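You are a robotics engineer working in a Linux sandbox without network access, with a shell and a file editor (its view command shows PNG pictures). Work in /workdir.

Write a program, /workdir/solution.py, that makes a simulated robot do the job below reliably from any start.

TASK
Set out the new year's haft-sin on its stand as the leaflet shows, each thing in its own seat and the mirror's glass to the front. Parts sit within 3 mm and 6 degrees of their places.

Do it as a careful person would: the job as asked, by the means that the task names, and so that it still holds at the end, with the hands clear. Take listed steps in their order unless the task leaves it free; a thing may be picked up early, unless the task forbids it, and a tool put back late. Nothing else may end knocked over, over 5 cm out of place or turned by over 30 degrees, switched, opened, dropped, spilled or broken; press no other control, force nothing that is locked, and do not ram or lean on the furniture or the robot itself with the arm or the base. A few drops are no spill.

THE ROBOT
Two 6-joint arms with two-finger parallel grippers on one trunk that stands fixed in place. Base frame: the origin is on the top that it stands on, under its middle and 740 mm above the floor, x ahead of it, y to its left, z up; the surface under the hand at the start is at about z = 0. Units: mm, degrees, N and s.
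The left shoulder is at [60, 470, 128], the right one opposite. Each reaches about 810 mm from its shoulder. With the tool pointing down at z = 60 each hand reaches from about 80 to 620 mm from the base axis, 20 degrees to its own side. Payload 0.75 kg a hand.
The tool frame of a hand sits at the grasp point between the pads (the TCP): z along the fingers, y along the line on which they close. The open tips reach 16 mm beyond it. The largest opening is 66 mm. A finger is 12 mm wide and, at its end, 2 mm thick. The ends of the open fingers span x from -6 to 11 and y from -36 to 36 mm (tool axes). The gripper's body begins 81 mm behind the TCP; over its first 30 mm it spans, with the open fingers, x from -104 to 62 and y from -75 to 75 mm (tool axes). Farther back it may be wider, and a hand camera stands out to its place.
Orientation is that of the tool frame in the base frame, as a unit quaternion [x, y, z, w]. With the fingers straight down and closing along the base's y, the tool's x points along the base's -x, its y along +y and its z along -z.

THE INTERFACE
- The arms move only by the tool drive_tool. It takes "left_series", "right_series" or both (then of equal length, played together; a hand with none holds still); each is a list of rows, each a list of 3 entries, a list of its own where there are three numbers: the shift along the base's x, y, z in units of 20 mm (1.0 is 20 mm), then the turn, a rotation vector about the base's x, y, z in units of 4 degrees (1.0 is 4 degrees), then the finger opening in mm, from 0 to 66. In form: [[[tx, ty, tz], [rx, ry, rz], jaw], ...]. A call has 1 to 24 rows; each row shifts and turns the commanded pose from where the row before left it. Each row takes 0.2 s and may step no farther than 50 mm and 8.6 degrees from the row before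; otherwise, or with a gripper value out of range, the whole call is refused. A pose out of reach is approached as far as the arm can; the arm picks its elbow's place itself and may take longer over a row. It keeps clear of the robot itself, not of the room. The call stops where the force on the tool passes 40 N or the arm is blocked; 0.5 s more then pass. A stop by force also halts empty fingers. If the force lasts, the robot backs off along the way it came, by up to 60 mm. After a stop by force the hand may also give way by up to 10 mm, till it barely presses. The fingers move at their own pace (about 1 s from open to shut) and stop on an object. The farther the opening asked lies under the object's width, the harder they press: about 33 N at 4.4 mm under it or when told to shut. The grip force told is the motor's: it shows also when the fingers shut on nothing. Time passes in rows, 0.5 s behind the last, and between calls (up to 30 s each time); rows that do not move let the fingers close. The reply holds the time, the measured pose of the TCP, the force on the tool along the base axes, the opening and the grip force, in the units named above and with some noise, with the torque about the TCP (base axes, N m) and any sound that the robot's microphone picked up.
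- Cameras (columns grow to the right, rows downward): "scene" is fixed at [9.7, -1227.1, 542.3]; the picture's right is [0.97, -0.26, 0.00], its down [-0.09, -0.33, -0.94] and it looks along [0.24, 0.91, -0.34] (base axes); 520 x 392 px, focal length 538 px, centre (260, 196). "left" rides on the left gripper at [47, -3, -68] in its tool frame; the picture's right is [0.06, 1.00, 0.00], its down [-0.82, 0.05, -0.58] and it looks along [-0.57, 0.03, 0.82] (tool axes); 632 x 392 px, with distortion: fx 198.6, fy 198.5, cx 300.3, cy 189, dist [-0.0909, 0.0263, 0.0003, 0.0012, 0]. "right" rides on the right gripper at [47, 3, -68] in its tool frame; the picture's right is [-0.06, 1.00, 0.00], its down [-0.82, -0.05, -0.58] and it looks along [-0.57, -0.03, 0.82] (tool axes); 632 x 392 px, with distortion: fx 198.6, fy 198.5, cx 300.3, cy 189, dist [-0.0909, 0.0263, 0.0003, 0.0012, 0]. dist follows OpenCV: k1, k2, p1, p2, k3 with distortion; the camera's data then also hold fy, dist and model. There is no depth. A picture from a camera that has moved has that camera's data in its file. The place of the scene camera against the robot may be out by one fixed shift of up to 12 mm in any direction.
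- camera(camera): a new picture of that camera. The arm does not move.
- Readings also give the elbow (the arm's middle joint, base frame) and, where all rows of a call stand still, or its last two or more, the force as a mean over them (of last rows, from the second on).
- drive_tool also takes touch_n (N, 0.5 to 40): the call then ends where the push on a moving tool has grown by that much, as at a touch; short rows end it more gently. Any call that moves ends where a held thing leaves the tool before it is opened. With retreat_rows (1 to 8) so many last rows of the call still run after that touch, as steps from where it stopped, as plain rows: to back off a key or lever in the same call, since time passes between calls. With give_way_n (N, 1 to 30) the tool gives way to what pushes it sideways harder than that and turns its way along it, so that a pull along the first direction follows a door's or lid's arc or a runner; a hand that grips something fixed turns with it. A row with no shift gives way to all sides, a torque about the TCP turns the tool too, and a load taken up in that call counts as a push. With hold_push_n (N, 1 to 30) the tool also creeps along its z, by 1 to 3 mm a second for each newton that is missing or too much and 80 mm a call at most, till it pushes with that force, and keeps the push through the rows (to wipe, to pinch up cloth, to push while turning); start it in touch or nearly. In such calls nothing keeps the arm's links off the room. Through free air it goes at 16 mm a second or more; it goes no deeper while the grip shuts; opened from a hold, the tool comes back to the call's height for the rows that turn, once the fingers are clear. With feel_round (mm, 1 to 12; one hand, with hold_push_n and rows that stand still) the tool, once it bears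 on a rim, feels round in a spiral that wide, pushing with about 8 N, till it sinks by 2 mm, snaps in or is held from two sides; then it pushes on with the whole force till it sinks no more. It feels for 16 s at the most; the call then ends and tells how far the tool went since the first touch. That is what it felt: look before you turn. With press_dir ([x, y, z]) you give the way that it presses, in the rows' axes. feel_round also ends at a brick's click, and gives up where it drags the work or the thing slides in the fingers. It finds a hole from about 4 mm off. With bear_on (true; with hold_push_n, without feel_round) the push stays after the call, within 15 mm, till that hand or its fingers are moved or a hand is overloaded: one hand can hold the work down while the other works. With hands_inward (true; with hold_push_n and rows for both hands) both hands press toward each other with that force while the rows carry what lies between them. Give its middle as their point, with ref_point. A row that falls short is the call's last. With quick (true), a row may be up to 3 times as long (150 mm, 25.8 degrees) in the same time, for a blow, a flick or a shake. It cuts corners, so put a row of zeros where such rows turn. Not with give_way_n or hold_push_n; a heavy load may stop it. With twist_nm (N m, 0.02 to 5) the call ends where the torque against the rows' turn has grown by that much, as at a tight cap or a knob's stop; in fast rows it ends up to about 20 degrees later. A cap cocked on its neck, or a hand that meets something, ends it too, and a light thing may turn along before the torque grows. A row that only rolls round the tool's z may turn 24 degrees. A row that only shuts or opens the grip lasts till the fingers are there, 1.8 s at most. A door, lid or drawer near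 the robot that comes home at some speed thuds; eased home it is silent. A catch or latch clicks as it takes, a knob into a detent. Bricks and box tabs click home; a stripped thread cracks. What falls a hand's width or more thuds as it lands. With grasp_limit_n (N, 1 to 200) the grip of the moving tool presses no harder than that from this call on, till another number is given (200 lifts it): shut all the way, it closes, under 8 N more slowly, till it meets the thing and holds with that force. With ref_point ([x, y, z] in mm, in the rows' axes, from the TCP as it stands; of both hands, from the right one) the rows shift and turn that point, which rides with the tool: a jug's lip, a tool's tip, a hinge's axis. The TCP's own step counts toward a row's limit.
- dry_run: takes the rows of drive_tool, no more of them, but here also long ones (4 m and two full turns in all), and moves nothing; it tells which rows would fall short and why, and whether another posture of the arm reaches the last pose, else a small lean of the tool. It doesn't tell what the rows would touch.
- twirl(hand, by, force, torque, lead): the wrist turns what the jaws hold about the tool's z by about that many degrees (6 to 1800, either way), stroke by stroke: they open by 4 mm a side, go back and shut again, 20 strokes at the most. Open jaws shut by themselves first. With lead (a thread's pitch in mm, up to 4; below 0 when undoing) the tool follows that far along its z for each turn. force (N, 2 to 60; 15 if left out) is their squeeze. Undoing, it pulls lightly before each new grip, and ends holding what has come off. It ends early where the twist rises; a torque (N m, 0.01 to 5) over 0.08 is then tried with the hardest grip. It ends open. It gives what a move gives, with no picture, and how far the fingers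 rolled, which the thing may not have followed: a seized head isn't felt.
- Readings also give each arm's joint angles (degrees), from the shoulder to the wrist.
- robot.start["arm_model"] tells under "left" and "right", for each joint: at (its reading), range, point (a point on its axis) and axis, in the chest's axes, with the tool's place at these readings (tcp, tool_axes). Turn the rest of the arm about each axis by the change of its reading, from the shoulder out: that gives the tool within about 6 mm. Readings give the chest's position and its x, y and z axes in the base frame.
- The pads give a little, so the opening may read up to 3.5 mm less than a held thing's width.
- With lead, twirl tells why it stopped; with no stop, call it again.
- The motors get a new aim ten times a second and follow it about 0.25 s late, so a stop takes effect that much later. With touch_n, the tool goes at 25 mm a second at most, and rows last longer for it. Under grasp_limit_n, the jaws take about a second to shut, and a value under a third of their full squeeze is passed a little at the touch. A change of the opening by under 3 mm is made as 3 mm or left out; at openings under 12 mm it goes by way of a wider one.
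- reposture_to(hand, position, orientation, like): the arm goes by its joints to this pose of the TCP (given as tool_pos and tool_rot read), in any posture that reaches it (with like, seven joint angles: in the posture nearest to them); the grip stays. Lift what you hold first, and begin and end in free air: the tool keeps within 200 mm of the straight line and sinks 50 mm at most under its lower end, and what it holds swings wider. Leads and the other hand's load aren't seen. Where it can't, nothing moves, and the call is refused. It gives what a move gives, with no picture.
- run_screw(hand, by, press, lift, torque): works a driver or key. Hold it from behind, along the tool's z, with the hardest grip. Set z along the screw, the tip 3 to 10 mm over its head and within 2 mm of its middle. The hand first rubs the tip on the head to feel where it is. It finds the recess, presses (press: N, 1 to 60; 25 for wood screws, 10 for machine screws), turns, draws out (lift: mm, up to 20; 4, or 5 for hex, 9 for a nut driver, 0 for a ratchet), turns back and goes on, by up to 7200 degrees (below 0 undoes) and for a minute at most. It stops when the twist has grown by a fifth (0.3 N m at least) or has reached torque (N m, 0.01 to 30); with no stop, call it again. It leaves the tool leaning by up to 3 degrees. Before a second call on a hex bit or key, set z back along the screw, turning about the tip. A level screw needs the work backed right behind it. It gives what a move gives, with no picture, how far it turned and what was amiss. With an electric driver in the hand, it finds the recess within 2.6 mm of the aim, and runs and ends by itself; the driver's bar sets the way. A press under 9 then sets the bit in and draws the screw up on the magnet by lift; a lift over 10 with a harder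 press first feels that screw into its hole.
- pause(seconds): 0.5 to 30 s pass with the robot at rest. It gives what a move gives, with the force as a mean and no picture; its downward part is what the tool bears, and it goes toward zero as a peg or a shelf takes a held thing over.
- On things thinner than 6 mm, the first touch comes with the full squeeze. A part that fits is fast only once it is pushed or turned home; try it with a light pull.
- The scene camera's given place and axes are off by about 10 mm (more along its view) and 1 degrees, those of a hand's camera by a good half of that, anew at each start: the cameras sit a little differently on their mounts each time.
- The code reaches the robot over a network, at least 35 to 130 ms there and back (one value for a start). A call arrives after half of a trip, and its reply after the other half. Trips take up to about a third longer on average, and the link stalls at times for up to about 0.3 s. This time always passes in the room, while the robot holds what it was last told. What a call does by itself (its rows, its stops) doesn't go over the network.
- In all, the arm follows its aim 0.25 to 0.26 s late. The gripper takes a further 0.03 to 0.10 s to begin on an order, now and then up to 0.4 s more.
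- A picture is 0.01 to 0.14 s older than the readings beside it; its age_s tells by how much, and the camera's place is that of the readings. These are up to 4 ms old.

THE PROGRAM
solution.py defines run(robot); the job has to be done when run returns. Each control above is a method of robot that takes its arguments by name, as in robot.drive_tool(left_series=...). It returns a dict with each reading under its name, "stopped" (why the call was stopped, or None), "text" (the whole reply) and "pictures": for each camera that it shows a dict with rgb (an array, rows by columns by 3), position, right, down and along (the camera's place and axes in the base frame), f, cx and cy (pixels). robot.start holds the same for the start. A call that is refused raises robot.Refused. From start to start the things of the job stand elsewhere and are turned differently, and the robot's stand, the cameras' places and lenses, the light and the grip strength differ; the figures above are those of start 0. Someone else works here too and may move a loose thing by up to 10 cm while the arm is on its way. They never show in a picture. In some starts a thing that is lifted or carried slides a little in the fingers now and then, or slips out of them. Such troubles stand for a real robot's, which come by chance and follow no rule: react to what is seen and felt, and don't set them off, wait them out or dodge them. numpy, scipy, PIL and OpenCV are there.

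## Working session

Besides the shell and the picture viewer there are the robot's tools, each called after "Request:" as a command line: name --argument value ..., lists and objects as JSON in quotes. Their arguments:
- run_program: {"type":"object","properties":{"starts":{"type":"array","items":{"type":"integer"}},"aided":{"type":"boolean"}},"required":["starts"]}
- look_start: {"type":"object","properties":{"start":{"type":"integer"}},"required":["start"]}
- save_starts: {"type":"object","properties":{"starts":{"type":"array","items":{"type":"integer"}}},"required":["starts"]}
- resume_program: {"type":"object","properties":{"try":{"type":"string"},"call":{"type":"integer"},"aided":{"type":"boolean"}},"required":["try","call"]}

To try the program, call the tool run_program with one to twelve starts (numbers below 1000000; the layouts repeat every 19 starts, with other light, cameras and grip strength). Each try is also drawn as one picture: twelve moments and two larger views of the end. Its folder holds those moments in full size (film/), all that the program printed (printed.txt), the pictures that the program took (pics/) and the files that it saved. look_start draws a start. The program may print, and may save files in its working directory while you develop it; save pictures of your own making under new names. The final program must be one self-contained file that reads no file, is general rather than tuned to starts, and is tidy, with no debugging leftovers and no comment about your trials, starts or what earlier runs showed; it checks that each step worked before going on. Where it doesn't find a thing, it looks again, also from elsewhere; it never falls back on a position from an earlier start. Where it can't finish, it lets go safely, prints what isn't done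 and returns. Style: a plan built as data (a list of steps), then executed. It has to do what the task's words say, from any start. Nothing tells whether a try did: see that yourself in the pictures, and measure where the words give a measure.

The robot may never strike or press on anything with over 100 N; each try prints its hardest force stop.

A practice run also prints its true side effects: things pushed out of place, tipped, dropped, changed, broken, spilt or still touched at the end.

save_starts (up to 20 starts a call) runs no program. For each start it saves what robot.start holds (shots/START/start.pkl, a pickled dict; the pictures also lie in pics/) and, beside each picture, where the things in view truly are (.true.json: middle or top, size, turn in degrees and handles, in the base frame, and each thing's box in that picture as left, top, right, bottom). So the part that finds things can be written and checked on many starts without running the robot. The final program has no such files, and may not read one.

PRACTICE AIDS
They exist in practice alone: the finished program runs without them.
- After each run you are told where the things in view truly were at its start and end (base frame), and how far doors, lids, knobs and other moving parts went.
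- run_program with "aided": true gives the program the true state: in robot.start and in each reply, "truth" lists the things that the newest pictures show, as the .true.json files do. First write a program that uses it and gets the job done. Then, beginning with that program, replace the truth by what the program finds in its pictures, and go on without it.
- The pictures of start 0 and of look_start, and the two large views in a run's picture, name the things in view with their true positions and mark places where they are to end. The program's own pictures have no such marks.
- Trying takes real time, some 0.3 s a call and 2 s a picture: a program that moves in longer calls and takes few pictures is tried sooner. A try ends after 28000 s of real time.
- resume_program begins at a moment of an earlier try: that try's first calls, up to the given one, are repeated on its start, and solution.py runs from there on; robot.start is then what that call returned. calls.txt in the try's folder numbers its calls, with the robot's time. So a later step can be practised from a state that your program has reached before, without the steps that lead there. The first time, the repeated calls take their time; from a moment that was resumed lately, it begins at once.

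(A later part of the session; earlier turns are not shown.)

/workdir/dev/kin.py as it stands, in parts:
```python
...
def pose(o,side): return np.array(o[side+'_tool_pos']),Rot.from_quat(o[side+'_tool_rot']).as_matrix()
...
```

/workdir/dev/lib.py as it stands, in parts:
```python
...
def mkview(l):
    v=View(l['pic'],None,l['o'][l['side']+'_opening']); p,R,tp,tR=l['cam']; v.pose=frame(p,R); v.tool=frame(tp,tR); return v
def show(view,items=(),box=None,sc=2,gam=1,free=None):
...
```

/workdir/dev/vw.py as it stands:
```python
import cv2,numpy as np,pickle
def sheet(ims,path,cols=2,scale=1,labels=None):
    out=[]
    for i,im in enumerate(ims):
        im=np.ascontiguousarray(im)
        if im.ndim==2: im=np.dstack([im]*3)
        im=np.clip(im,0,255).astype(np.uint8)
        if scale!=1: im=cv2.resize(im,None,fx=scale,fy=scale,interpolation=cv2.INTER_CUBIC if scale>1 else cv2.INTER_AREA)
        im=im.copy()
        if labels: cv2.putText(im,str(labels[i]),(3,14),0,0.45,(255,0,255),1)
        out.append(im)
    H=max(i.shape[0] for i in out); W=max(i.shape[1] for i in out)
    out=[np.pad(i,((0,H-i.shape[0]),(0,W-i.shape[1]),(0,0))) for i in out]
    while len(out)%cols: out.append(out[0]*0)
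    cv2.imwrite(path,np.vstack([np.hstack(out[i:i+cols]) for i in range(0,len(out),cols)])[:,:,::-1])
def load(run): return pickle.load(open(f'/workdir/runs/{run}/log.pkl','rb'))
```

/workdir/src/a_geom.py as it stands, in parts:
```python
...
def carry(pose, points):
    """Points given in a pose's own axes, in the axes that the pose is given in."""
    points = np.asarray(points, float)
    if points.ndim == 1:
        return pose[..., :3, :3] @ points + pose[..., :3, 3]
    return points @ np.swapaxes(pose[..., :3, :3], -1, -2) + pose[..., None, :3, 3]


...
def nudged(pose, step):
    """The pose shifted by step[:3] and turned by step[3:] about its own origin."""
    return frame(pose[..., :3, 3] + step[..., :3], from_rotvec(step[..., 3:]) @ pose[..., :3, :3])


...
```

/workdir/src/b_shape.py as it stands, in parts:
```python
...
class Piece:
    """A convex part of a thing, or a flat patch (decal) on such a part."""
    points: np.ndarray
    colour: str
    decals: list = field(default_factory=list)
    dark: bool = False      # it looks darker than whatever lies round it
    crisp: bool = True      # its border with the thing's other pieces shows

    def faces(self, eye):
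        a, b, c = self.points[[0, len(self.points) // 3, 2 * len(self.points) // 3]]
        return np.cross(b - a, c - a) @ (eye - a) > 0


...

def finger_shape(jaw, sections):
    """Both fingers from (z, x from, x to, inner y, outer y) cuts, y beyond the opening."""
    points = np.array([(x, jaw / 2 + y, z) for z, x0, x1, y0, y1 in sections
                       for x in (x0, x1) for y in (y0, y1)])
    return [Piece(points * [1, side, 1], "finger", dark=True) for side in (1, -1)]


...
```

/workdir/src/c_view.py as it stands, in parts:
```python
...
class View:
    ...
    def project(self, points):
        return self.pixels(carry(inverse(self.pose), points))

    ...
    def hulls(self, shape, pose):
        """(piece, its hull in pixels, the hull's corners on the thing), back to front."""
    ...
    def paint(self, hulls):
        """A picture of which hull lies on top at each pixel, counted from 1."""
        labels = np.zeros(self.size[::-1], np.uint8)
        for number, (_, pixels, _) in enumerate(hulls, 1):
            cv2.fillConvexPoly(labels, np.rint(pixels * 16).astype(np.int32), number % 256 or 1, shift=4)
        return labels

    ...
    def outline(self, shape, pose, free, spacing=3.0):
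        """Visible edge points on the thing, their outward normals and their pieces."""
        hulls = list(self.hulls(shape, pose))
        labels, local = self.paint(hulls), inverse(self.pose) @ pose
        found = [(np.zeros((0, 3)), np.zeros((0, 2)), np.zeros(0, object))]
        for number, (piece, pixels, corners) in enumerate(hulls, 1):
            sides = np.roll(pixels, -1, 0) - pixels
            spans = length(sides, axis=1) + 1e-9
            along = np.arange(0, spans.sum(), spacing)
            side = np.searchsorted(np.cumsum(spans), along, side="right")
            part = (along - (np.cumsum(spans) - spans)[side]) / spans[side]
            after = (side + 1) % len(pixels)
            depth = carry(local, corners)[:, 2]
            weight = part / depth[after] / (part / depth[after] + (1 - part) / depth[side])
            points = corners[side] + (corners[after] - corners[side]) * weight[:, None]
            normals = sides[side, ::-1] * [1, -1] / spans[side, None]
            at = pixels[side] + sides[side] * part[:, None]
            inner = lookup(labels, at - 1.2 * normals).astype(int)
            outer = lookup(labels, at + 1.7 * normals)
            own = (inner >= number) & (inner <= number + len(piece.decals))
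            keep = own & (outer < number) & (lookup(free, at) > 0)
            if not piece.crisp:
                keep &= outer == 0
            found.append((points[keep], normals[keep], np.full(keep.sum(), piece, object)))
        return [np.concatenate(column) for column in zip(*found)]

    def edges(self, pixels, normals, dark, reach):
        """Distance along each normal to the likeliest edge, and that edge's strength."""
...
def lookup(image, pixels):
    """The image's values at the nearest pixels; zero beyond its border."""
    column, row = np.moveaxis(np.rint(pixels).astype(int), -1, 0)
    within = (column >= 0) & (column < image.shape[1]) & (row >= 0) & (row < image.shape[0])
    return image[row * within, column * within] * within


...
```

View /workdir/start0/pics/000_scene.png

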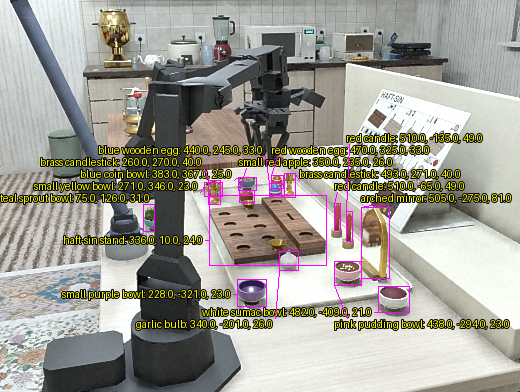

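View /workdir/start0/pics/000_left.png

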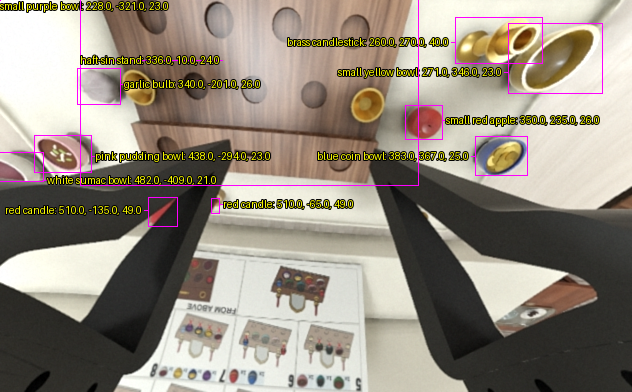

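```bash
cd /workdir && cat dev/calib_off.py dev/standfit.py dev/side.py dev/fing.py dev/kin.py solution.py
```

```text
from standfit import *
from scipy.optimize import least_squares
import warnings,sys; warnings.filterwarnings('ignore')
np.set_printoptions(precision=2,suppress=True,linewidth=200)
G=dict(hx=108,hy=168,z0=6,zb=23.7,zs=41.5,xs=44.1,xf=-73.9,xm=-3.9,sp=76,r=16.4,xc=76.1,yc=122.1,rc=16.4,xl=76.3,sl=25.35,sw=4.1,xe=0.1,ye=142,re=20.2,ze=39.7,sp2=76)
def predict(side,l,x):
    c=Cam(l['pic']); q=q6(l['o'],side); p0,R0=fk(side,q); mp=R0.T@(c.p-p0); mR=R0.T@c.R
    p,R=fk(side,q+x[:6]); p=p+x[12:15]
    return p+R@(mp+x[6:9]),R@Rot.from_rotvec(x[9:12],degrees=True).as_matrix()@mR,p,R
SIG=np.array([1.5,1,1,4,4,5,6,6,6,.6,.6,.6,8,8,3])
def calibrate(run,y0):
    d=load(run); org=np.array([336,y0,0.]); out={}
    for side in ['left','right']:
        Ps=[l for l in d['log'] if l['kind']=='pic' and l['tag'][0]=='stand' and l['side']==side]
        mask=fmask([l['pic'] for l in Ps]); obs=[]
        for l in Ps:
            c=Cam(l['pic']); R=coarse(c,G,org,mask,c.p,c.R); p,R,H,a,b=fine(c,G,org,mask,c.p,R)
            if a>.8*b: obs.append((l,p,R,np.linalg.cholesky(np.linalg.inv(np.linalg.inv(H)*.15+np.diag([.3**2]*3+[.06**2]*3))).T))
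        def E(x): return np.array([np.r_[(pr:=predict(side,l,x))[0]-p,rv(pr[1]@R.T)] for l,p,R,L in obs])
        x=least_squares(lambda x:np.r_[np.concatenate([o[3]@e for o,e in zip(obs,E(x))]),x/SIG],np.zeros(15),max_nfev=8).x
        print(run,side,len(obs),np.sqrt((E(x)**2).mean(0)),x); out[side]=x
        for l in d['log']:
            if l['kind']=='pic' and l['side']==side: l['cam']=predict(side,l,x); l['mask']=mask
    d['cal']=out; d['y0']=y0; return d
if __name__=='__main__':
    for run,y0 in [('007_start8',10),('007_start9',-40),('007_start5',110),('004_start0',10),('004_start1',110),('004_start4',60),('004_start9',-40)]:
        pickle.dump(calibrate(run,y0),open(f'cal_{run}.pkl','wb'))
from vw import *; from cam import *
from scipy import ndimage as ndi
G0=dict(hx=108,hy=168,z0=6,zb=23,zs=41,xs=46,xf=-74,xm=-4,sp=76,r=16,xc=78,yc=125,rc=17.5,xl=78,sl=25,sw=3.5,xe=-4,ye=142,re=19,ze=52,sp2=76)
def circle(x,y,z,r,n=24):
    a=np.arange(n)*2*np.pi/n; N=np.stack([np.cos(a),np.sin(a),0*a],1)
    return np.array([x,y,z])+r*N, np.stack([-np.sin(a),np.cos(a),0*a],1), N
def line(a,b,N,n):
    a=np.array(a,float);b=np.array(b,float);t=(np.arange(n)+.5)/n
    return a+(b-a)*t[:,None],np.tile((b-a)/np.linalg.norm(b-a),(n,1)),np.tile(np.array(N,float),(n,1))
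def model(g,eye):
    """points, tangents, outward (bright side), group; eye in stand coordinates"""
    out=[];grp=[]
    def add(c,k): out.append(c); grp.append(np.full(len(c[0]),k))
    hx,hy,z0,zb,zs,xs=[g[k] for k in 'hx hy z0 zb zs xs'.split()]
    for y in (-1.5,-.5,.5,1.5): add(circle(g['xf'],y*g['sp'],zb,g['r']),0)
    for y in (-1,0,1): add(circle(g['xm'],y*g['sp2'],zb,g['r']),1)
    for y in (-1,1):
        add(circle(g['xc'],y*g['yc'],zs,g['rc']),2)
        c=circle(g['xe'],y*g['ye'],g['ze'],g['re']); add((c[0],c[1],-c[2]),3)
        add(line([g['xl']+y*g['sw'],-g['sl']+3,zs],[g['xl']+y*g['sw'],g['sl']-3,zs],[y,0,0],8),4)
        add(line([g['xl']-1,y*g['sl'],zs],[g['xl']+1,y*g['sl'],zs],[0,y,0],2),4)
        if eye[1]*y>hy: add(line([-hx,y*hy,z0],[hx,y*hy,z0],[0,y,0],24),5)
        else:
            add(line([-hx,y*hy,zb],[xs-10,y*hy,zb],[0,y,0],16),6); add(line([xs,y*hy,zs],[hx,y*hy,zs],[0,y,0],8),7)
    add(line([-hx,-hy,zb if eye[0]>-hx else z0],[-hx,hy,zb if eye[0]>-hx else z0],[-1,0,0],36),8 if eye[0]>-hx else 9)
    add(line([hx,-hy,zs if eye[0]<hx else z0],[hx,hy,zs if eye[0]<hx else z0],[1,0,0],36),10)
    if eye[0]<xs-15:
        add(line([xs,-hy,zs],[xs,hy,zs],[1,0,0],30),11); add(line([xs,-hy+45,zb],[xs,hy-45,zb],[-1,0,0],24),12)
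    return [np.concatenate([o[i] for o in out]) for i in range(3)]+[np.concatenate(grp)]
def samp(im,uv):
    sh=uv.shape[:-1]; m=uv.reshape(-1,2).astype(np.float32); n=len(m)
    return ndi.map_coordinates(im,[m[:,1],m[:,0]],order=1,mode='nearest').reshape(sh)
def normals(c,P,T,N,p,R):
    uv=c.project(P,p,R); t=c.project(P+T*.5,p,R)-uv; n=np.stack([-t[:,1],t[:,0]],1); n/=np.linalg.norm(n,axis=1,keepdims=True)+1e-9
    s=np.sign(((c.project(P+N*.5,p,R)-uv)*n).sum(1)); return uv,n*s[:,None]
def valid(c,P,uv,mask,p,R):
    Pc=(P-p)@R
    return (Pc[:,2]>20)&(np.hypot(Pc[:,0],Pc[:,1])<1.9*Pc[:,2])&(uv[:,0]>4)&(uv[:,0]<c.W-5)&(uv[:,1]>4)&(uv[:,1]<c.H-5)&(samp(mask,uv)<.5)
def edges(L,uv,n,rng,sig):
    s=np.arange(-rng-1,rng+1.01,.5); pr=samp(L,uv[:,None]+n[:,None]*s[None,:,None]); d=pr[:,2:]-pr[:,:-2]; s=s[1:-1]
    pk=(d[:,1:-1]>=d[:,:-2])&(d[:,1:-1]>d[:,2:]); sc=np.where(pk,np.minimum(d[:,1:-1],.25)*np.exp(-s[1:-1]**2/2/sig**2),0)
    i=sc.argmax(1)+1; k=np.arange(len(i)); a,b,cc=d[k,i-1],d[k,i],d[k,i+1]
    off=s[i]+.5*np.clip(.5*(a-cc)/np.minimum(a-2*b+cc,-1e-9),-1,1)
    return off,np.where(sc.max(1)>0,b,0)
def prep(c):
    g=(c.rgb.astype(np.float32)/255)@np.array([.35,.45,.2],np.float32)
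    return cv2.GaussianBlur(g,(0,0),.6)
def coarse(c,g,org,mask,p,R):
    L=np.log(prep(c)+.05); P,T,N,grp=model(g,p-org); P=P+org
    uv,n=normals(c,P,T,N,p,R)
    for sig,span,st in [(3,7,1),(1.5,1.5,.5)]:
        B=cv2.GaussianBlur(L,(0,0),sig); gy,gx=np.gradient(B); gx=gx*(1-mask)*sig; gy=gy*(1-mask)*sig
        a=np.arange(-span,span+.01,st); V=np.stack(np.meshgrid(a,a,a),-1).reshape(-1,3)
        Rs=R@Rot.from_rotvec(V,degrees=True).as_matrix()
        uv=c.pix((P[::2]-p)@Rs); u=np.rint(uv).astype(int); ins=(u[...,0]>=0)&(u[...,0]<c.W)&(u[...,1]>=0)&(u[...,1]<c.H)
        u0=u[...,0].clip(0,c.W-1); u1=u[...,1].clip(0,c.H-1)
        sc=(np.clip(gx[u1,u0]*n[::2,0]+gy[u1,u0]*n[::2,1],-.1,.15)*ins).sum(1); R=Rs[sc.argmax()]
    return R
def measure(c,L,g,org,mask,p,R,rng):
    P,T,N,grp=model(g,p-org); P=P+org
    uv,n=normals(c,P,T,N,p,R); off,st=edges(L,uv,n,rng,rng*.6)
    ok=valid(c,P,uv,mask,p,R)&(st>.012)
    return P,uv+n*off[:,None],n,ok,np.minimum(st/.06,1),grp
def jac(c,P,n,p,R):
    uv=c.project(P,p,R); J=[]
    for k in range(6):
        e=np.zeros(6); e[k]=.01
        J.append(((c.project(P,p+e[:3],Rot.from_rotvec(e[3:],degrees=True).as_matrix()@R)-uv)*n).sum(1)/.01)
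    return uv,np.stack(J,1)
def fine(c,g,org,mask,p,R,rngs=(6,6,5,4,4,3,3,2,2,2)):
    L=prep(c); p0=p.copy()
    for rng in rngs:
        P,tg,n,ok,w,grp=measure(c,L,g,org,mask,p,R,rng)
        for _ in range(2):
            uv,J=jac(c,P,n,p,R); r=((tg-uv)*n).sum(1); W=ok*w/(1+(r/(rng*.25))**2)
            H=J.T@(J*W[:,None])+np.diag([.01]*3+[.01]*3); d=np.linalg.solve(H,J.T@(W*r))
            p=p+d[:3]; R=Rot.from_rotvec(d[3:],degrees=True).as_matrix()@R
    return p,R,H,(ok&(abs(r)<.7)).sum(),ok.sum()
def fmask(pics):
    m=np.percentile(np.stack([p['rgb'].max(2) for p in pics]),60,axis=0)<105; m[:100]=0
    return cv2.dilate(cv2.morphologyEx(m.astype(np.uint8),cv2.MORPH_CLOSE,np.ones((9,9))),np.ones((11,11))).astype(np.float32)
def draw(c,P,p,R,sc=2):
    im=cv2.resize(c.rgb,None,fx=sc,fy=sc,interpolation=cv2.INTER_CUBIC)
    for u in c.project(P[((P-p)@R)[:,2]>10],p,R):
        if abs(u).max()<2000: cv2.circle(im,tuple(int(x) for x in np.rint((u+.5)*sc-.5)),1,(0,255,0),-1)
    return im
if __name__=='__main__':
    res=[]
    for run,y0 in [('004_start0',10),('004_start1',110),('004_start4',60),('004_start9',-40)]:
        d=load(run); org=np.array([336,y0,0.])
        for side in ['left','right']:
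            Ps=[l for l in d['log'] if l['kind']=='pic' and l['tag'][0]=='stand' and l['side']==side]
            mask=fmask([l['pic'] for l in Ps])
            for l in Ps:
                c=Cam(l['pic']); R=coarse(c,G0,org,mask,c.p,c.R); p,R,H,a,b=fine(c,G0,org,mask,c.p,R)
                res.append(dict(run=run,side=side,org=org,l=l,mask=mask,p=p,R=R,H=H,inl=a,n=b))
            print(run,side,[(r['inl'].item(),r['n'].item()) for r in res[-32:]][:12])
    pickle.dump(res,open('sf.pkl','wb'))
    sheet([draw(Cam(r['l']['pic']),model(G0,r['p']-r['org'])[0]+r['org'],r['p'],r['R'],1)[:260] for r in res[3::32]],'../v/a.png')
from vw import *; from cam import *
def things(runs=('007_start8','007_start9','007_start5')):
    for run in runs:
        d=pickle.load(open(f'cal_{run}.pkl','rb'))
        for l in d['log']:
            if l['kind']=='pic' and l['tag'][0]=='thing': yield run,l
def billboard(l,c0,half=45,res=.3):
    c=Cam(l['pic']); p,R=l['cam'][:2]; v=c0-p; dist=np.linalg.norm(v); v/=dist
    r=np.cross(v,Z); r/=np.linalg.norm(r); u=np.cross(r,v); a=np.arange(-half,half,res)
    uv=c.project(c0+a[None,:,None]*r-a[:,None,None]*u,p,R).astype(np.float32)
    return cv2.remap(c.rgb,uv[...,0],uv[...,1],cv2.INTER_CUBIC),np.degrees(np.arccos(-v[2])),dist
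if __name__=='__main__':
    by={}
    for run,l in things():
        t=l['tag'][1]; im,ang,dist=billboard(l,np.array(t['centre']),45 if t['size'][2]<70 else 55 if t['size'][2]<100 else 90,.4 if t['size'][2]<70 else .49 if t['size'][2]<100 else .8)
        by.setdefault(t['name'],[]).append((ang,im,dist))
    ims=[];lab=[]
    for k,v in by.items():
        v.sort(key=lambda a:a[0])
        for i in (0,len(v)//2,-1): ims.append(v[i][1]); lab.append('%s %d %d'%(k[:14],v[i][0],v[i][2]))
    sheet(ims,'../v/a.png',6,labels=lab)
from lib import *
obs=[]
for run in ['004_start0','004_start1','004_start4','004_start9']:
    d=pickle.load(open(f'cal_{run}.pkl','rb'))
    for side in ['left','right']:
        looks=[]
        for l in d['log']:
            if l['kind']=='pic' and l['side']==side and l['tag'][0]=='jaw' and l['tag'][1]>0:
                v=mkview(l); v.pose=inverse(v.tool)@v.pose; v.tool=np.eye(4); looks.append(v)
        obs.append(looks)
def make(p,jaw): return finger_shape(jaw,[(p['zt'],p['xa'],p['xb'],p['yi'],p['yo']),(-15,p['xa2'],p['xb2'],p['yi2'],p['yo2'])])
par=dict(zt=16,xa=-4,xb=4,yi=0,yo=2,xa2=-16,xb2=16,yi2=2.5,yo2=13)
sheet([show(v,[(make(par,v.jaw),np.eye(4))],(170,120,490,330),2,.6) for o in (obs[0],obs[5]) for v in (o[0],o[3])],'../v/a.png')
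pickle.dump(obs,open('fing.pkl','wb'))
import numpy as np
from scipy.spatial.transform import Rotation as Rot
def rot(axis,deg):
    return Rot.from_rotvec(np.asarray(axis,float)*np.radians(deg)).as_matrix()
X,Y,Z=np.eye(3)
DOWN=np.diag([-1.,1.,-1.])
def orient(yaw,tilt,roll=0):
    return rot(Z,yaw)@rot(Y,-tilt)@rot(X,roll)@DOWN
UP=np.hypot(300,59.55); OFF=np.degrees(np.arctan2(59.55,300)); FORE=300.; HAND=199.7
def shoulder(side): return np.array([60.,470. if side=='left' else -470.,128.])
def sg(side): return -1 if side=='left' else 1
def fk(side,q,frames=False):
    s=sg(side)
    R1=rot(Z,s*q[0]); R2=R1@rot(Y,q[1]); p0=shoulder(side)
    el=p0+R2@[59.55,0,300.]
    R3=R2@rot(Y,q[2]); wr=el+R3@[0,0,FORE]
    R4=R3@rot(Z,s*q[3]); R5=R4@rot(Y,q[4]); R6=R5@rot(Z,s*q[5])
    tcp=wr+R6@[0,0,HAND]
    if frames: return tcp,R6,[(p0,s*Z),(p0,R1[:,1]),(el,R1[:,1]),(wr,s*R3[:,2]),(wr,R4[:,1]),(wr,s*R5[:,2])]
    return tcp,R6
def ik(side,p,R):
    s=sg(side); w=np.asarray(p,float)-R[:,2]*HAND-shoulder(side)
    r=np.hypot(w[0],w[1]); d=np.linalg.norm(w)
    if d>UP+FORE-1: return None
    h=np.degrees(np.arctan2(w[1],w[0]))
    a=np.degrees(np.arctan2(r,w[2]))-np.degrees(np.arccos((UP**2+d*d-FORE**2)/(2*UP*d)))
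    b=180-np.degrees(np.arccos((UP**2+FORE**2-d*d)/(2*UP*FORE)))
    q1=a-OFF; q2=b+OFF
    M=(rot(Z,h)@rot(Y,q1+q2)).T@R
    q3=np.degrees(np.arctan2(M[1,2],M[0,2])); q4=np.degrees(np.arccos(M[2,2])); q5=np.degrees(np.arctan2(M[2,1],-M[2,0]))
    return np.array([s*h,q1,q2,s*q3,q4,s*q5])
def q6(o,side):
    q=o[side+'_joint angles']; return np.array([q[0],q[1],q[3],q[4],q[5],q[6]])
def pose(o,side): return np.array(o[side+'_tool_pos']),Rot.from_quat(o[side+'_tool_rot']).as_matrix()
def rv(R): return Rot.from_matrix(R).as_rotvec(degrees=True)
import sys; sys.path.insert(0,'/workdir/dev')
from drv import *
def run(robot):
    rng=np.random.default_rng(1)
    TT=robot.start['truth']; T={t['name']:t for t in TT}
    y0=T['arched mirror']['centre'][1]+285
    A={s:Arm(robot,s) for s in ['left','right']}
    for s in A: A[s].go([300,-sg(s)*420,260],DOWN)
    sc=robot.start['pictures']['scene']; s='left' if sc['position'][1]>0 else 'right'; a=A[s]
    p=np.array([330,-sg(s)*400,190.])
    h=np.degrees(np.arctan2(*(p-sc['position'])[1::-1]))
    for yaw,j in [(h+90,66),(h-90,66),(h-90,10),(h,66),(h,10),(h+180,66),(h+45,66)]:
        yaw=(yaw+180)%360-180
        q=ik(s,p,orient(yaw,0))
        if abs(q[5])>172: continue
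        robot.reposture_to(hand=s,position=list(p),orientation=list(Rot.from_matrix(orient(yaw,0)).as_quat())); a.p=p; a.R=orient(yaw,0)
        o=a.go(a.p,a.R,jaw=j,still=5)
        LOG.append(dict(kind='scene',side=s,pic=robot.camera(camera='scene')['pictures']['scene'],o=o,jaw=j))
    robot.reposture_to(hand=s,position=[300,-sg(s)*420,260],orientation=[0,1,0,0]); a.p=np.array([300,-sg(s)*420,260.]); a.R=DOWN
    a.go(a.p,a.R,jaw=66,still=5)
    for s,a in A.items():
        n=0
        while n<12:
            h=rng.uniform(200,260)
            yaw=rng.uniform(-70,70)+sg(s)*30; tilt=rng.uniform(-15,35); roll=rng.normal()*6
            R=orient(yaw,tilt,roll)
            tgt=np.array([336+rng.normal()*25,y0+rng.normal()*70,25])
            look=R@np.array([0.05,0,1.]); p=tgt+look*((h-25)/look[2])
            if p[0]>400 or p[0]<130 or not path_ok(s,a.p,a.R,p,R): continue
            a.go(p,R); a.snap(('stand',)); n+=1
        for t in TT:
            c=np.array(t['centre']); nm=t['name']
            if 'stand' in nm or (c[1]-y0)*sg(s)>40: continue
            d=c-shoulder(s); hd=np.degrees(np.arctan2(d[1],d[0])); got=0
            near=np.hypot(*(c-T['arched mirror']['centre'])[:2])<190 or (c[0]>420 and abs(c[1]-y0+110)<120)
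            for dy,tilt,back in [(0,5,0),(-35,25,15),(0,40,30),(35,25,15),(0,-10,0),(0,55,40)]:
                R=orient(hd+dy,tilt); top=t['foot_top_z'][1]
                p=np.array([c[0],c[1],max(top+28,100 if not near else 125)]); p[:2]-=back*np.array([np.cos(np.radians(hd+dy)),np.sin(np.radians(hd+dy))])
                if 'mirror' in nm: p[2]=190
                if near and 'mirror' not in nm and np.hypot(*(c-T['arched mirror']['centre'])[:2])<130: p[2]=max(p[2],150)
                up=np.r_[p[:2],215]
                if not(ok(s,p,R) and ok(s,up,R)) or got>=4: continue
                if not path_ok(s,a.p,a.R,up,R): continue
                a.go(up,R); a.go(p,R); a.snap(('thing',t)); a.go(up,R,still=0); got+=1
        a.go([300,-sg(s)*420,260],DOWN)
    save(robot)
```

```bash
cd /workdir/dev && cat > fing2.py <<'EOF'
from lib import *
import lib,__main__
__main__.View=View
obs0=[]
for run in ['004_start0','004_start1','004_start4','004_start9']:
    d=pickle.load(open(f'cal_{run}.pkl','rb'))
    for side in ['left','right']:
        looks=[]
        for l in d['log']:
            if l['kind']=='pic' and l['side']==side and l['tag'][0]=='jaw' and l['tag'][1]>0:
                v=mkview(l); v.pose=inverse(v.tool)@v.pose; v.tool=np.eye(4); looks.append(v)
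        obs0.append(looks)
        print(run,side,looks[0].pose[:3,3],[v.jaw for v in looks])
ims=[show(v,[],(230,130,420,300),3.4,.5) for o in (obs0[0],obs0[5]) for v in (o[3],)]+[show(v,[],(160,130,350,300),3.4,.5) for o in (obs0[0],obs0[5]) for v in (o[0],)]
sheet(ims,'../v/a.png')
EOF
python fing2.py; rm -f ba.pkl sf.pkl fing.pkl
```

```text
004_start0 left [ 44.02  -3.94 -69.14] [66.1, 50.0, 35.0, 19.9, 65.5]
004_start0 right [ 53.39  -2.05 -70.15] [66.1, 50.0, 35.0, 19.9, 66.1]
004_start1 left [ 44.75  -5.58 -64.1 ] [65.9, 50.0, 35.1, 20.0, 65.9]
004_start1 right [ 50.87   3.13 -69.09] [65.9, 50.0, 35.1, 20.0, 65.9]
004_start4 left [ 42.25  -1.15 -60.73] [66.0, 49.9, 35.0, 20.0, 66.0]
004_start4 right [ 51.52   5.5  -80.51] [66.0, 49.9, 35.0, 20.0, 66.0]
004_start9 left [ 47.6   -6.3  -64.65] [66.1, 50.2, 35.0, 20.1, 66.1]
004_start9 right [ 44.56   1.96 -70.06] [66.1, 50.2, 35.0, 20.1, 65.4]
```

View /workdir/v/a.png

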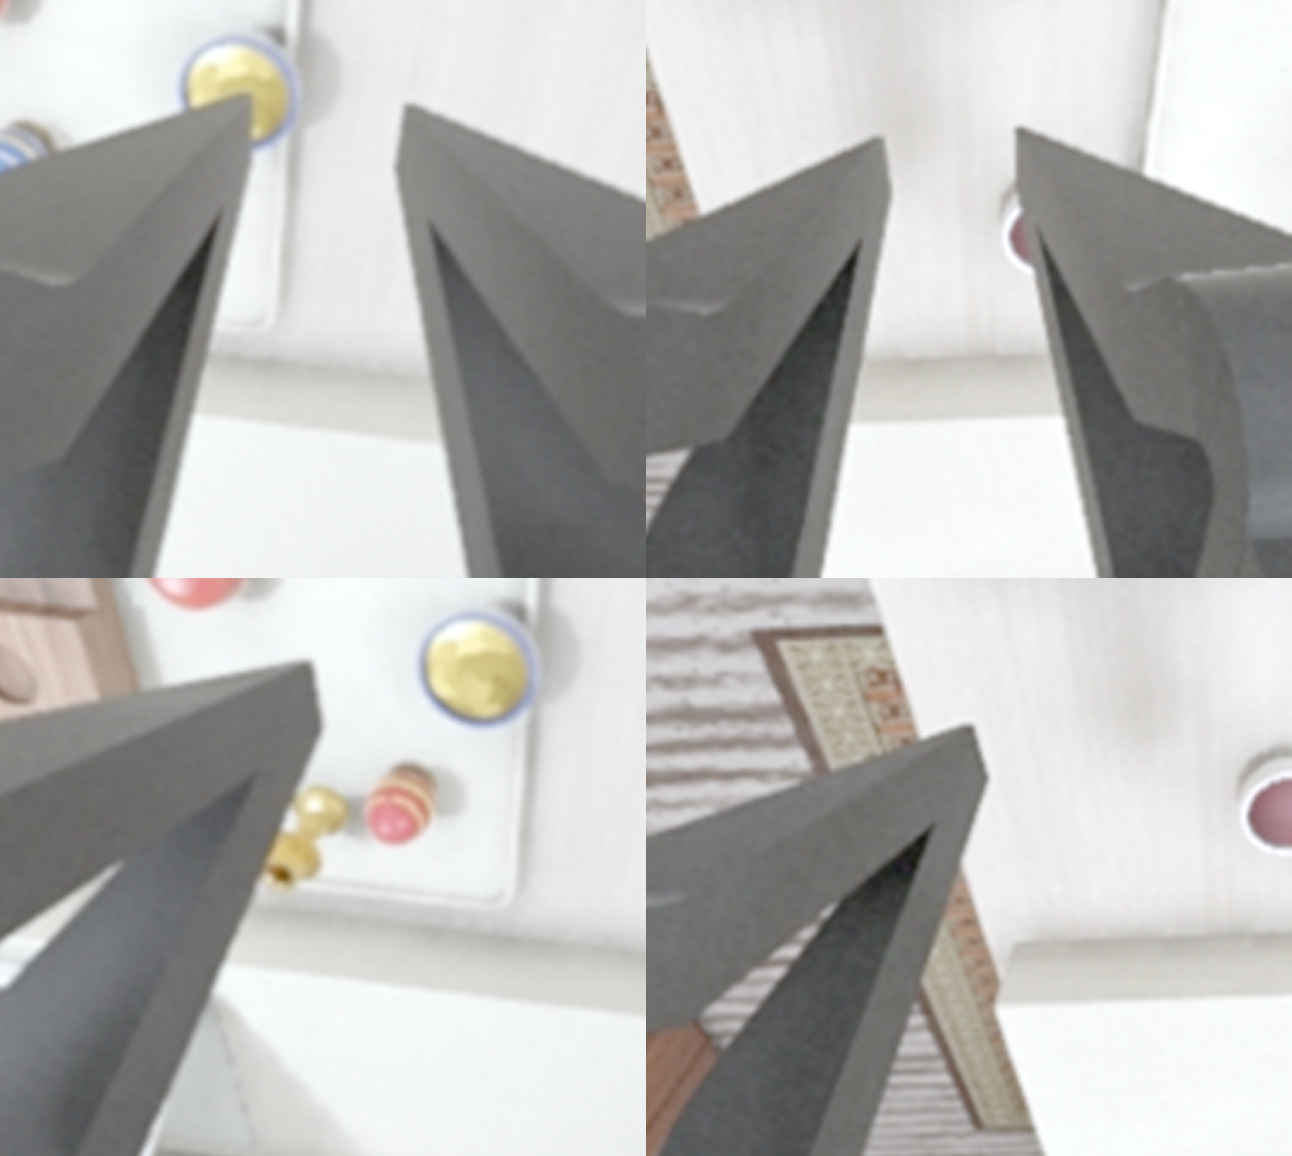

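```bash
cd /workdir/dev && cat >> fing2.py <<'EOF'
def make(p,ob):
    return finger_shape(ob['jaw'],[(p['zt'],p['xa'],p['xb'],p['yi'],p['yo']),(-20,p['xa2'],p['xb2'],p['yi2'],p['yo2'])])
par=dict(zt=16,xa=-3,xb=8,yi=0,yo=2,xa2=-16,xb2=20,yi2=3,yo2=14)
def near(v):
    m=v.paint(v.hulls(finger_shape(v.jaw,[(-10,-25,35,-4,25),(-50,-45,40,-4,35)]),np.eye(4)))
    return ((m==0)&(v.inside>0)).astype(np.uint8)
# one pose per arm, jaw differs by view: emulate with shapes per view
from scipy.optimize import least_squares
keys=list(par); x=np.array([par[k] for k in keys],float); poses=np.zeros((8,6))
def T(s): return nudged(np.eye(4),s)
def dist(view,shape,pose,idx,pts):
    H={id(p):px for p,px,_ in view.hulls(shape,pose)}; out=np.zeros(len(pts))
    for i in np.unique(idx):
        px=H[id(shape[i])]; s=np.roll(px,-1,0)-px; L=length(s,axis=1); g=L>1e-6; n=s[g,::-1]*[1,-1]/L[g,None]
        out[idx==i]=(pts[idx==i]@n.T-(px[g]*n).sum(1)).max(1)
    return out
for reach in (10,8,6,4,3,2,2):
    M=[]
    for a,looks in enumerate(obs0):
        for v in looks[:4]:
            sh=make(dict(zip(keys,x)),dict(jaw=v.jaw)); P,n,pc=v.outline(sh,T(poses[a]),near(v),2.)
            px=v.project(carry(T(poses[a]),P)); d,st=v.edges(px,n,np.ones(len(P),bool),reach); g=st>.1
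            M.append((a,v,np.array([sh.index(p) for p in pc])[g],(px+n*d[:,None])[g]))
    def res(z):
        p=dict(zip(keys,z[:len(keys)])); ps=z[len(keys):].reshape(8,6)
        return np.r_[np.concatenate([dist(v,make(p,dict(jaw=v.jaw)),T(ps[a]),i,q) for a,v,i,q in M]),(ps/[1.5,1.5,1.5,.5,.5,1.]).ravel()*.7]
    z=least_squares(res,np.r_[x,poses.ravel()],loss='cauchy',f_scale=.3*reach,max_nfev=4).x; x=z[:len(keys)]; poses=z[len(keys):].reshape(8,6)
    print(reach,np.median(abs(res(z))),dict(zip(keys,x.round(2).tolist())))
print(poses)
p=dict(zip(keys,x))
sheet([show(v,[(make(p,dict(jaw=v.jaw)),T(poses[a]))],(170,120,490,330),2,.6,free=near(v)) for a in (0,5) for v in (obs0[a][0],obs0[a][3])],'../v/a.png')
EOF
time python fing2.py
```

```text
004_start0 left [ 44.02  -3.94 -69.14] [66.1, 50.0, 35.0, 19.9, 65.5]
004_start0 right [ 53.39  -2.05 -70.15] [66.1, 50.0, 35.0, 19.9, 66.1]
004_start1 left [ 44.75  -5.58 -64.1 ] [65.9, 50.0, 35.1, 20.0, 65.9]
004_start1 right [ 50.87   3.13 -69.09] [65.9, 50.0, 35.1, 20.0, 65.9]
004_start4 left [ 42.25  -1.15 -60.73] [66.0, 49.9, 35.0, 20.0, 66.0]
004_start4 right [ 51.52   5.5  -80.51] [66.0, 49.9, 35.0, 20.0, 66.0]
004_start9 left [ 47.6   -6.3  -64.65] [66.1, 50.2, 35.0, 20.1, 66.1]
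004_start9 right [ 44.56   1.96 -70.06] [66.1, 50.2, 35.0, 20.1, 65.4]Traceback (most recent call last):
  File "/workdir/dev/fing2.py", line 37, in <module>
    px=v.project(carry(T(poses[a]),P)); d,st=v.edges(px,n,np.ones(len(P),bool),reach); g=st>.1
                                             ~~~~~~~^^^^^^^^^^^^^^^^^^^^^^^^^^^^^^^^^
  File "/workdir/src/c_view.py", line 109, in edges
    tones = cv2.remap(self.tones, at, None, cv2.INTER_LINEAR, borderMode=cv2.BORDER_REPLICATE)
cv2.error: OpenCV(4.12.0) /io/opencv/modules/imgproc/src/imgwarp.cpp:1703: error: (-215:Assertion failed) !_map1.empty() in function 'remap'


real	0m1.683s
user	0m1.644s
sys	0m0.454s
```

View /workdir/v/a.png

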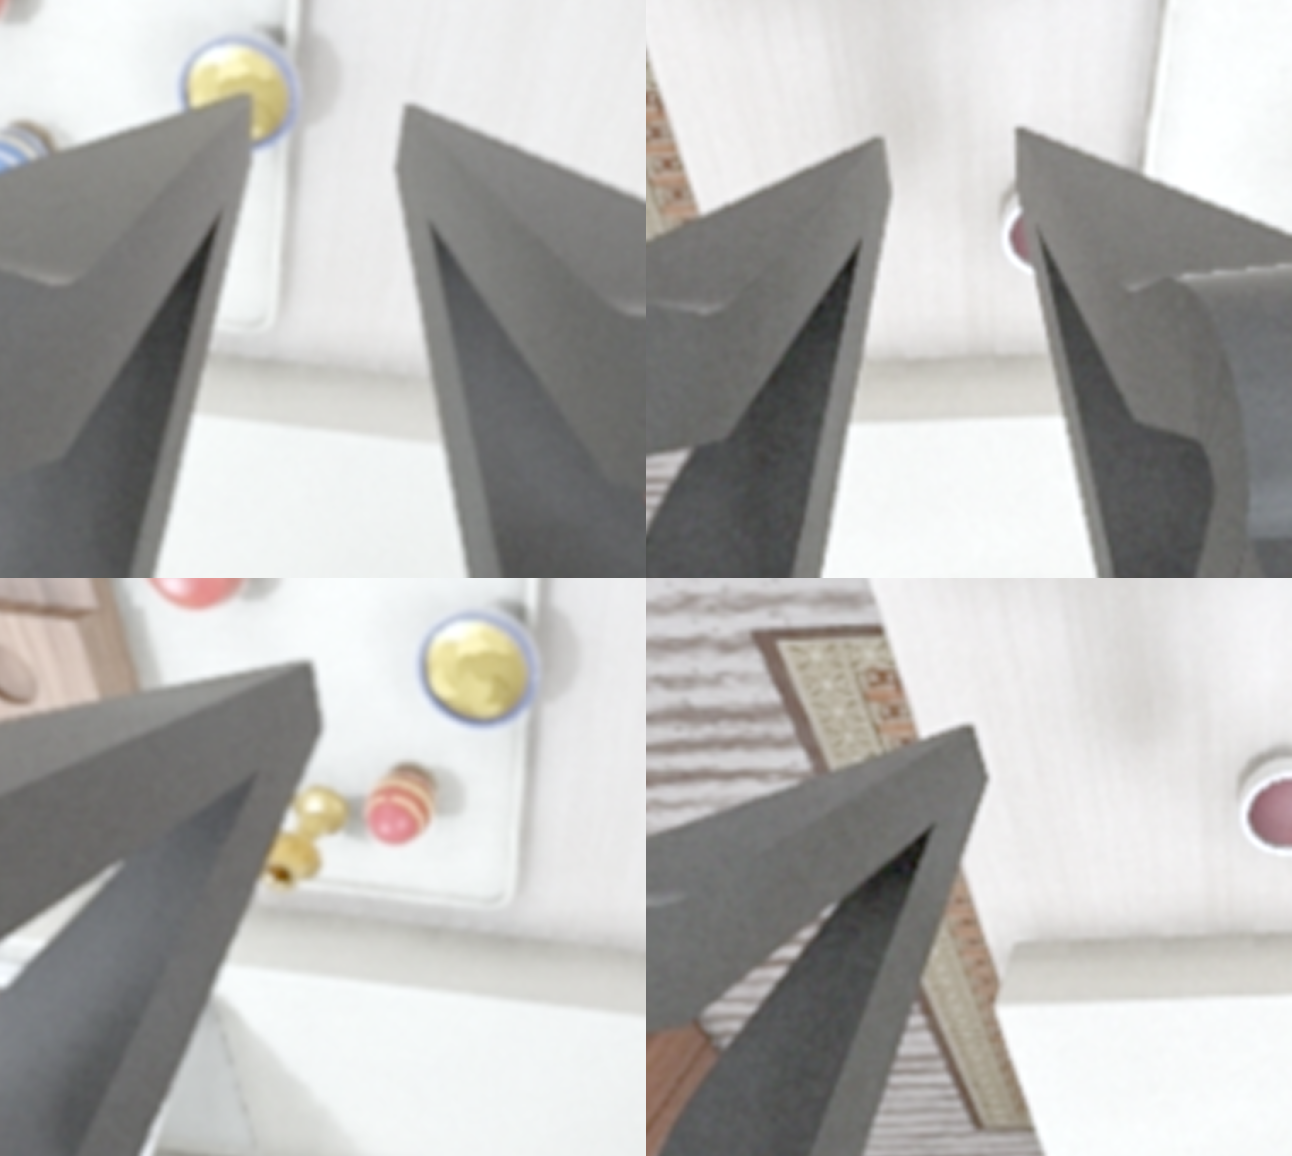

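```bash
cd /workdir/dev && python - <<'EOF'
s=open('../src/b_shape.py').read()
s=s.replace("""    crisp: bool = True      # its border with the thing's other pieces shows
""","""    crisp: bool = True      # its border with the thing's other pieces shows
    floor: float = -np.inf  # its outline is only true above this height
""")
s=s.replace("def finger_shape(jaw, sections):","def finger_shape(jaw, sections):")
s=s.replace('''return [Piece(points * [1, side, 1], "finger", dark=True) for side in (1, -1)]''','''return [Piece(points * [1, side, 1], "finger", dark=True, floor=sections[-1][0] + 2)
            for side in (1, -1)]''')
open('../src/b_shape.py','w').write(s)
s=open('../src/c_view.py').read()
s=s.replace("keep = own & (outer < number) & (lookup(free, at) > 0)","keep = own & (outer < number) & (lookup(free, at) > 0) & (points[:, 2] > piece.floor)")
open('../src/c_view.py','w').write(s)
s=open('fing2.py').read()
s=s.replace("return ((m==0)&(v.inside>0)).astype(np.uint8)","return v.inside")
open('fing2.py','w').write(s)
EOF
time python fing2.py | tail -16
```

```text
004_start9 right [ 44.56   1.96 -70.06] [66.1, 50.2, 35.0, 20.1, 65.4]
10 0.9170187412169071 {'zt': 15.88, 'xa': -2.66, 'xb': 7.73, 'yi': 0.56, 'yo': 1.92, 'xa2': -15.56, 'xb2': 18.77, 'yi2': 4.06, 'yo2': 13.65}
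8 0.5891820074644016 {'zt': 16.01, 'xa': -2.49, 'xb': 7.96, 'yi': 0.47, 'yo': 1.98, 'xa2': -15.4, 'xb2': 17.9, 'yi2': 4.23, 'yo2': 13.43}
6 0.24922590945635648 {'zt': 15.21, 'xa': -1.22, 'xb': 8.48, 'yi': 0.01, 'yo': 1.88, 'xa2': -13.81, 'xb2': 16.25, 'yi2': 3.52, 'yo2': 16.38}
4 0.2343738990823364 {'zt': 14.76, 'xa': -1.0, 'xb': 8.85, 'yi': -0.02, 'yo': 1.68, 'xa2': -13.74, 'xb2': 15.79, 'yi2': 3.55, 'yo2': 17.32}
3 0.23888243495827055 {'zt': 14.72, 'xa': -0.99, 'xb': 8.84, 'yi': -0.03, 'yo': 1.7, 'xa2': -13.8, 'xb2': 15.74, 'yi2': 3.56, 'yo2': 17.34}
2 0.23109666999895495 {'zt': 14.7, 'xa': -1.03, 'xb': 8.82, 'yi': -0.02, 'yo': 1.69, 'xa2': -13.87, 'xb2': 15.63, 'yi2': 3.57, 'yo2': 17.5}
2 0.22686165644728362 {'zt': 14.67, 'xa': -1.02, 'xb': 8.83, 'yi': -0.03, 'yo': 1.68, 'xa2': -13.87, 'xb2': 15.61, 'yi2': 3.58, 'yo2': 17.56}
[[-0.06 -0.48 -0.    0.5  -0.11  0.54]
 [ 0.48  0.22 -0.43  0.14 -0.08  0.28]
 [ 1.22  0.83  0.23  0.44  0.11 -0.18]
 [ 0.23  0.61 -0.09  0.66  0.02  1.15]
 [-0.26  1.02  0.23  0.64  0.12  0.53]
 [-0.33 -0.24 -0.34 -0.16 -0.13 -0.51]
 [-0.56  0.59  0.96  0.57  0.04  0.18]
 [-0.22 -0.26 -0.26 -0.21 -0.04 -0.02]]
real	0m10.470s
user	0m12.197s
sys	0m0.404s
```

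View /workdir/v/a.png

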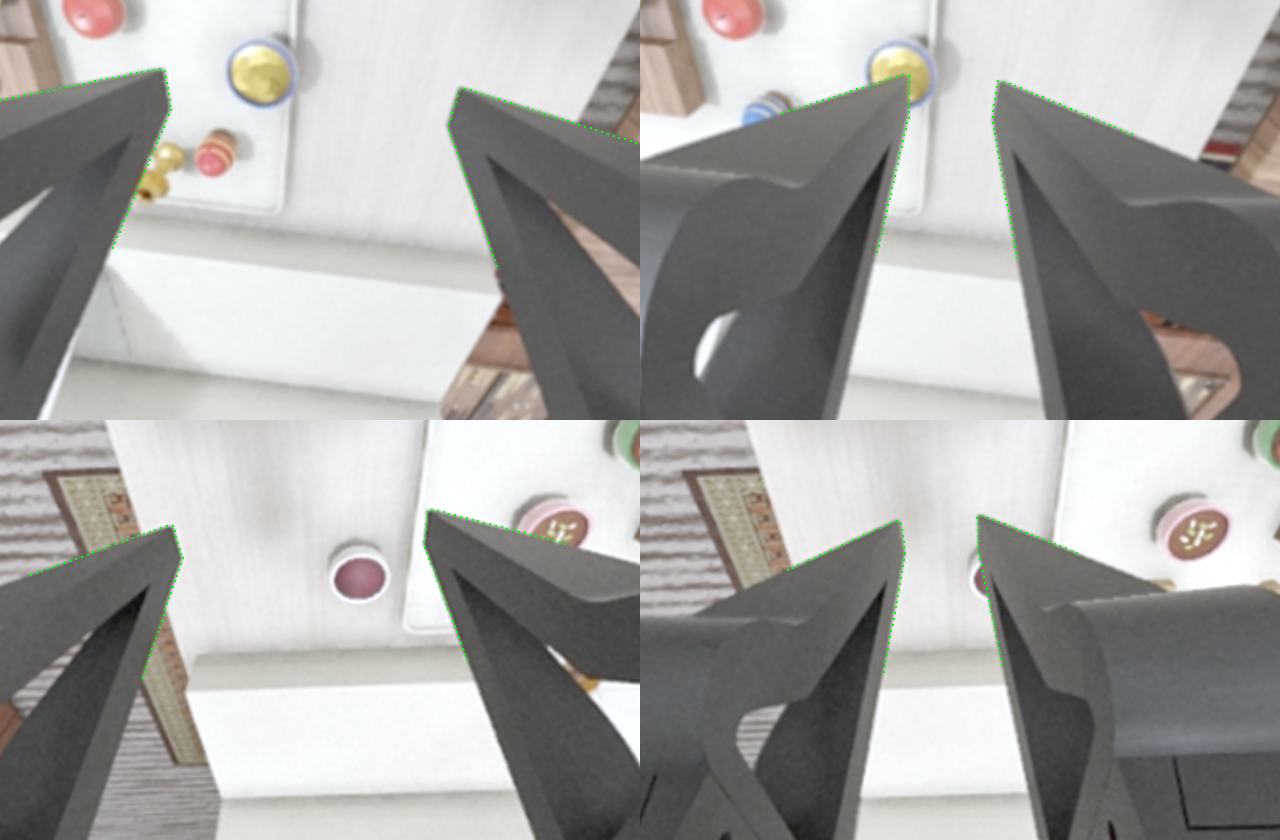

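```bash
cd /workdir/dev && cat > fing3.py <<'EOF'
from lib import *
ims=[]
F=[(15,-1,9,0,2),(-20,-14,16,3.5,18),(-34,-19,22,5,27),(-48,-27,30,6,45),(-75,-34,30,6,50)]
for run,side in [('004_start0','left'),('004_start4','right')]:
    d=pickle.load(open(f'cal_{run}.pkl','rb'))
    for l in d['log']:
        if l['kind']=='pic' and l['side']==side and l['tag'][0]=='jaw' and l['tag'][1] in(66,35,20,0,10) and len(ims)<(3 if side=='left' else 6):
            v=mkview(l); sh=finger_shape(v.jaw,F)
            for p in sh: p.floor=-999
            ims.append(show(v,[(sh,v.tool)],None,1,.6)); print(l['tag'])
sheet(ims,'../v/a.png')
EOF
python fing3.py
```

```text
('jaw', 66)
('jaw', 35)
('jaw', 20)
('jaw', 66)
('jaw', 35)
('jaw', 20)
```

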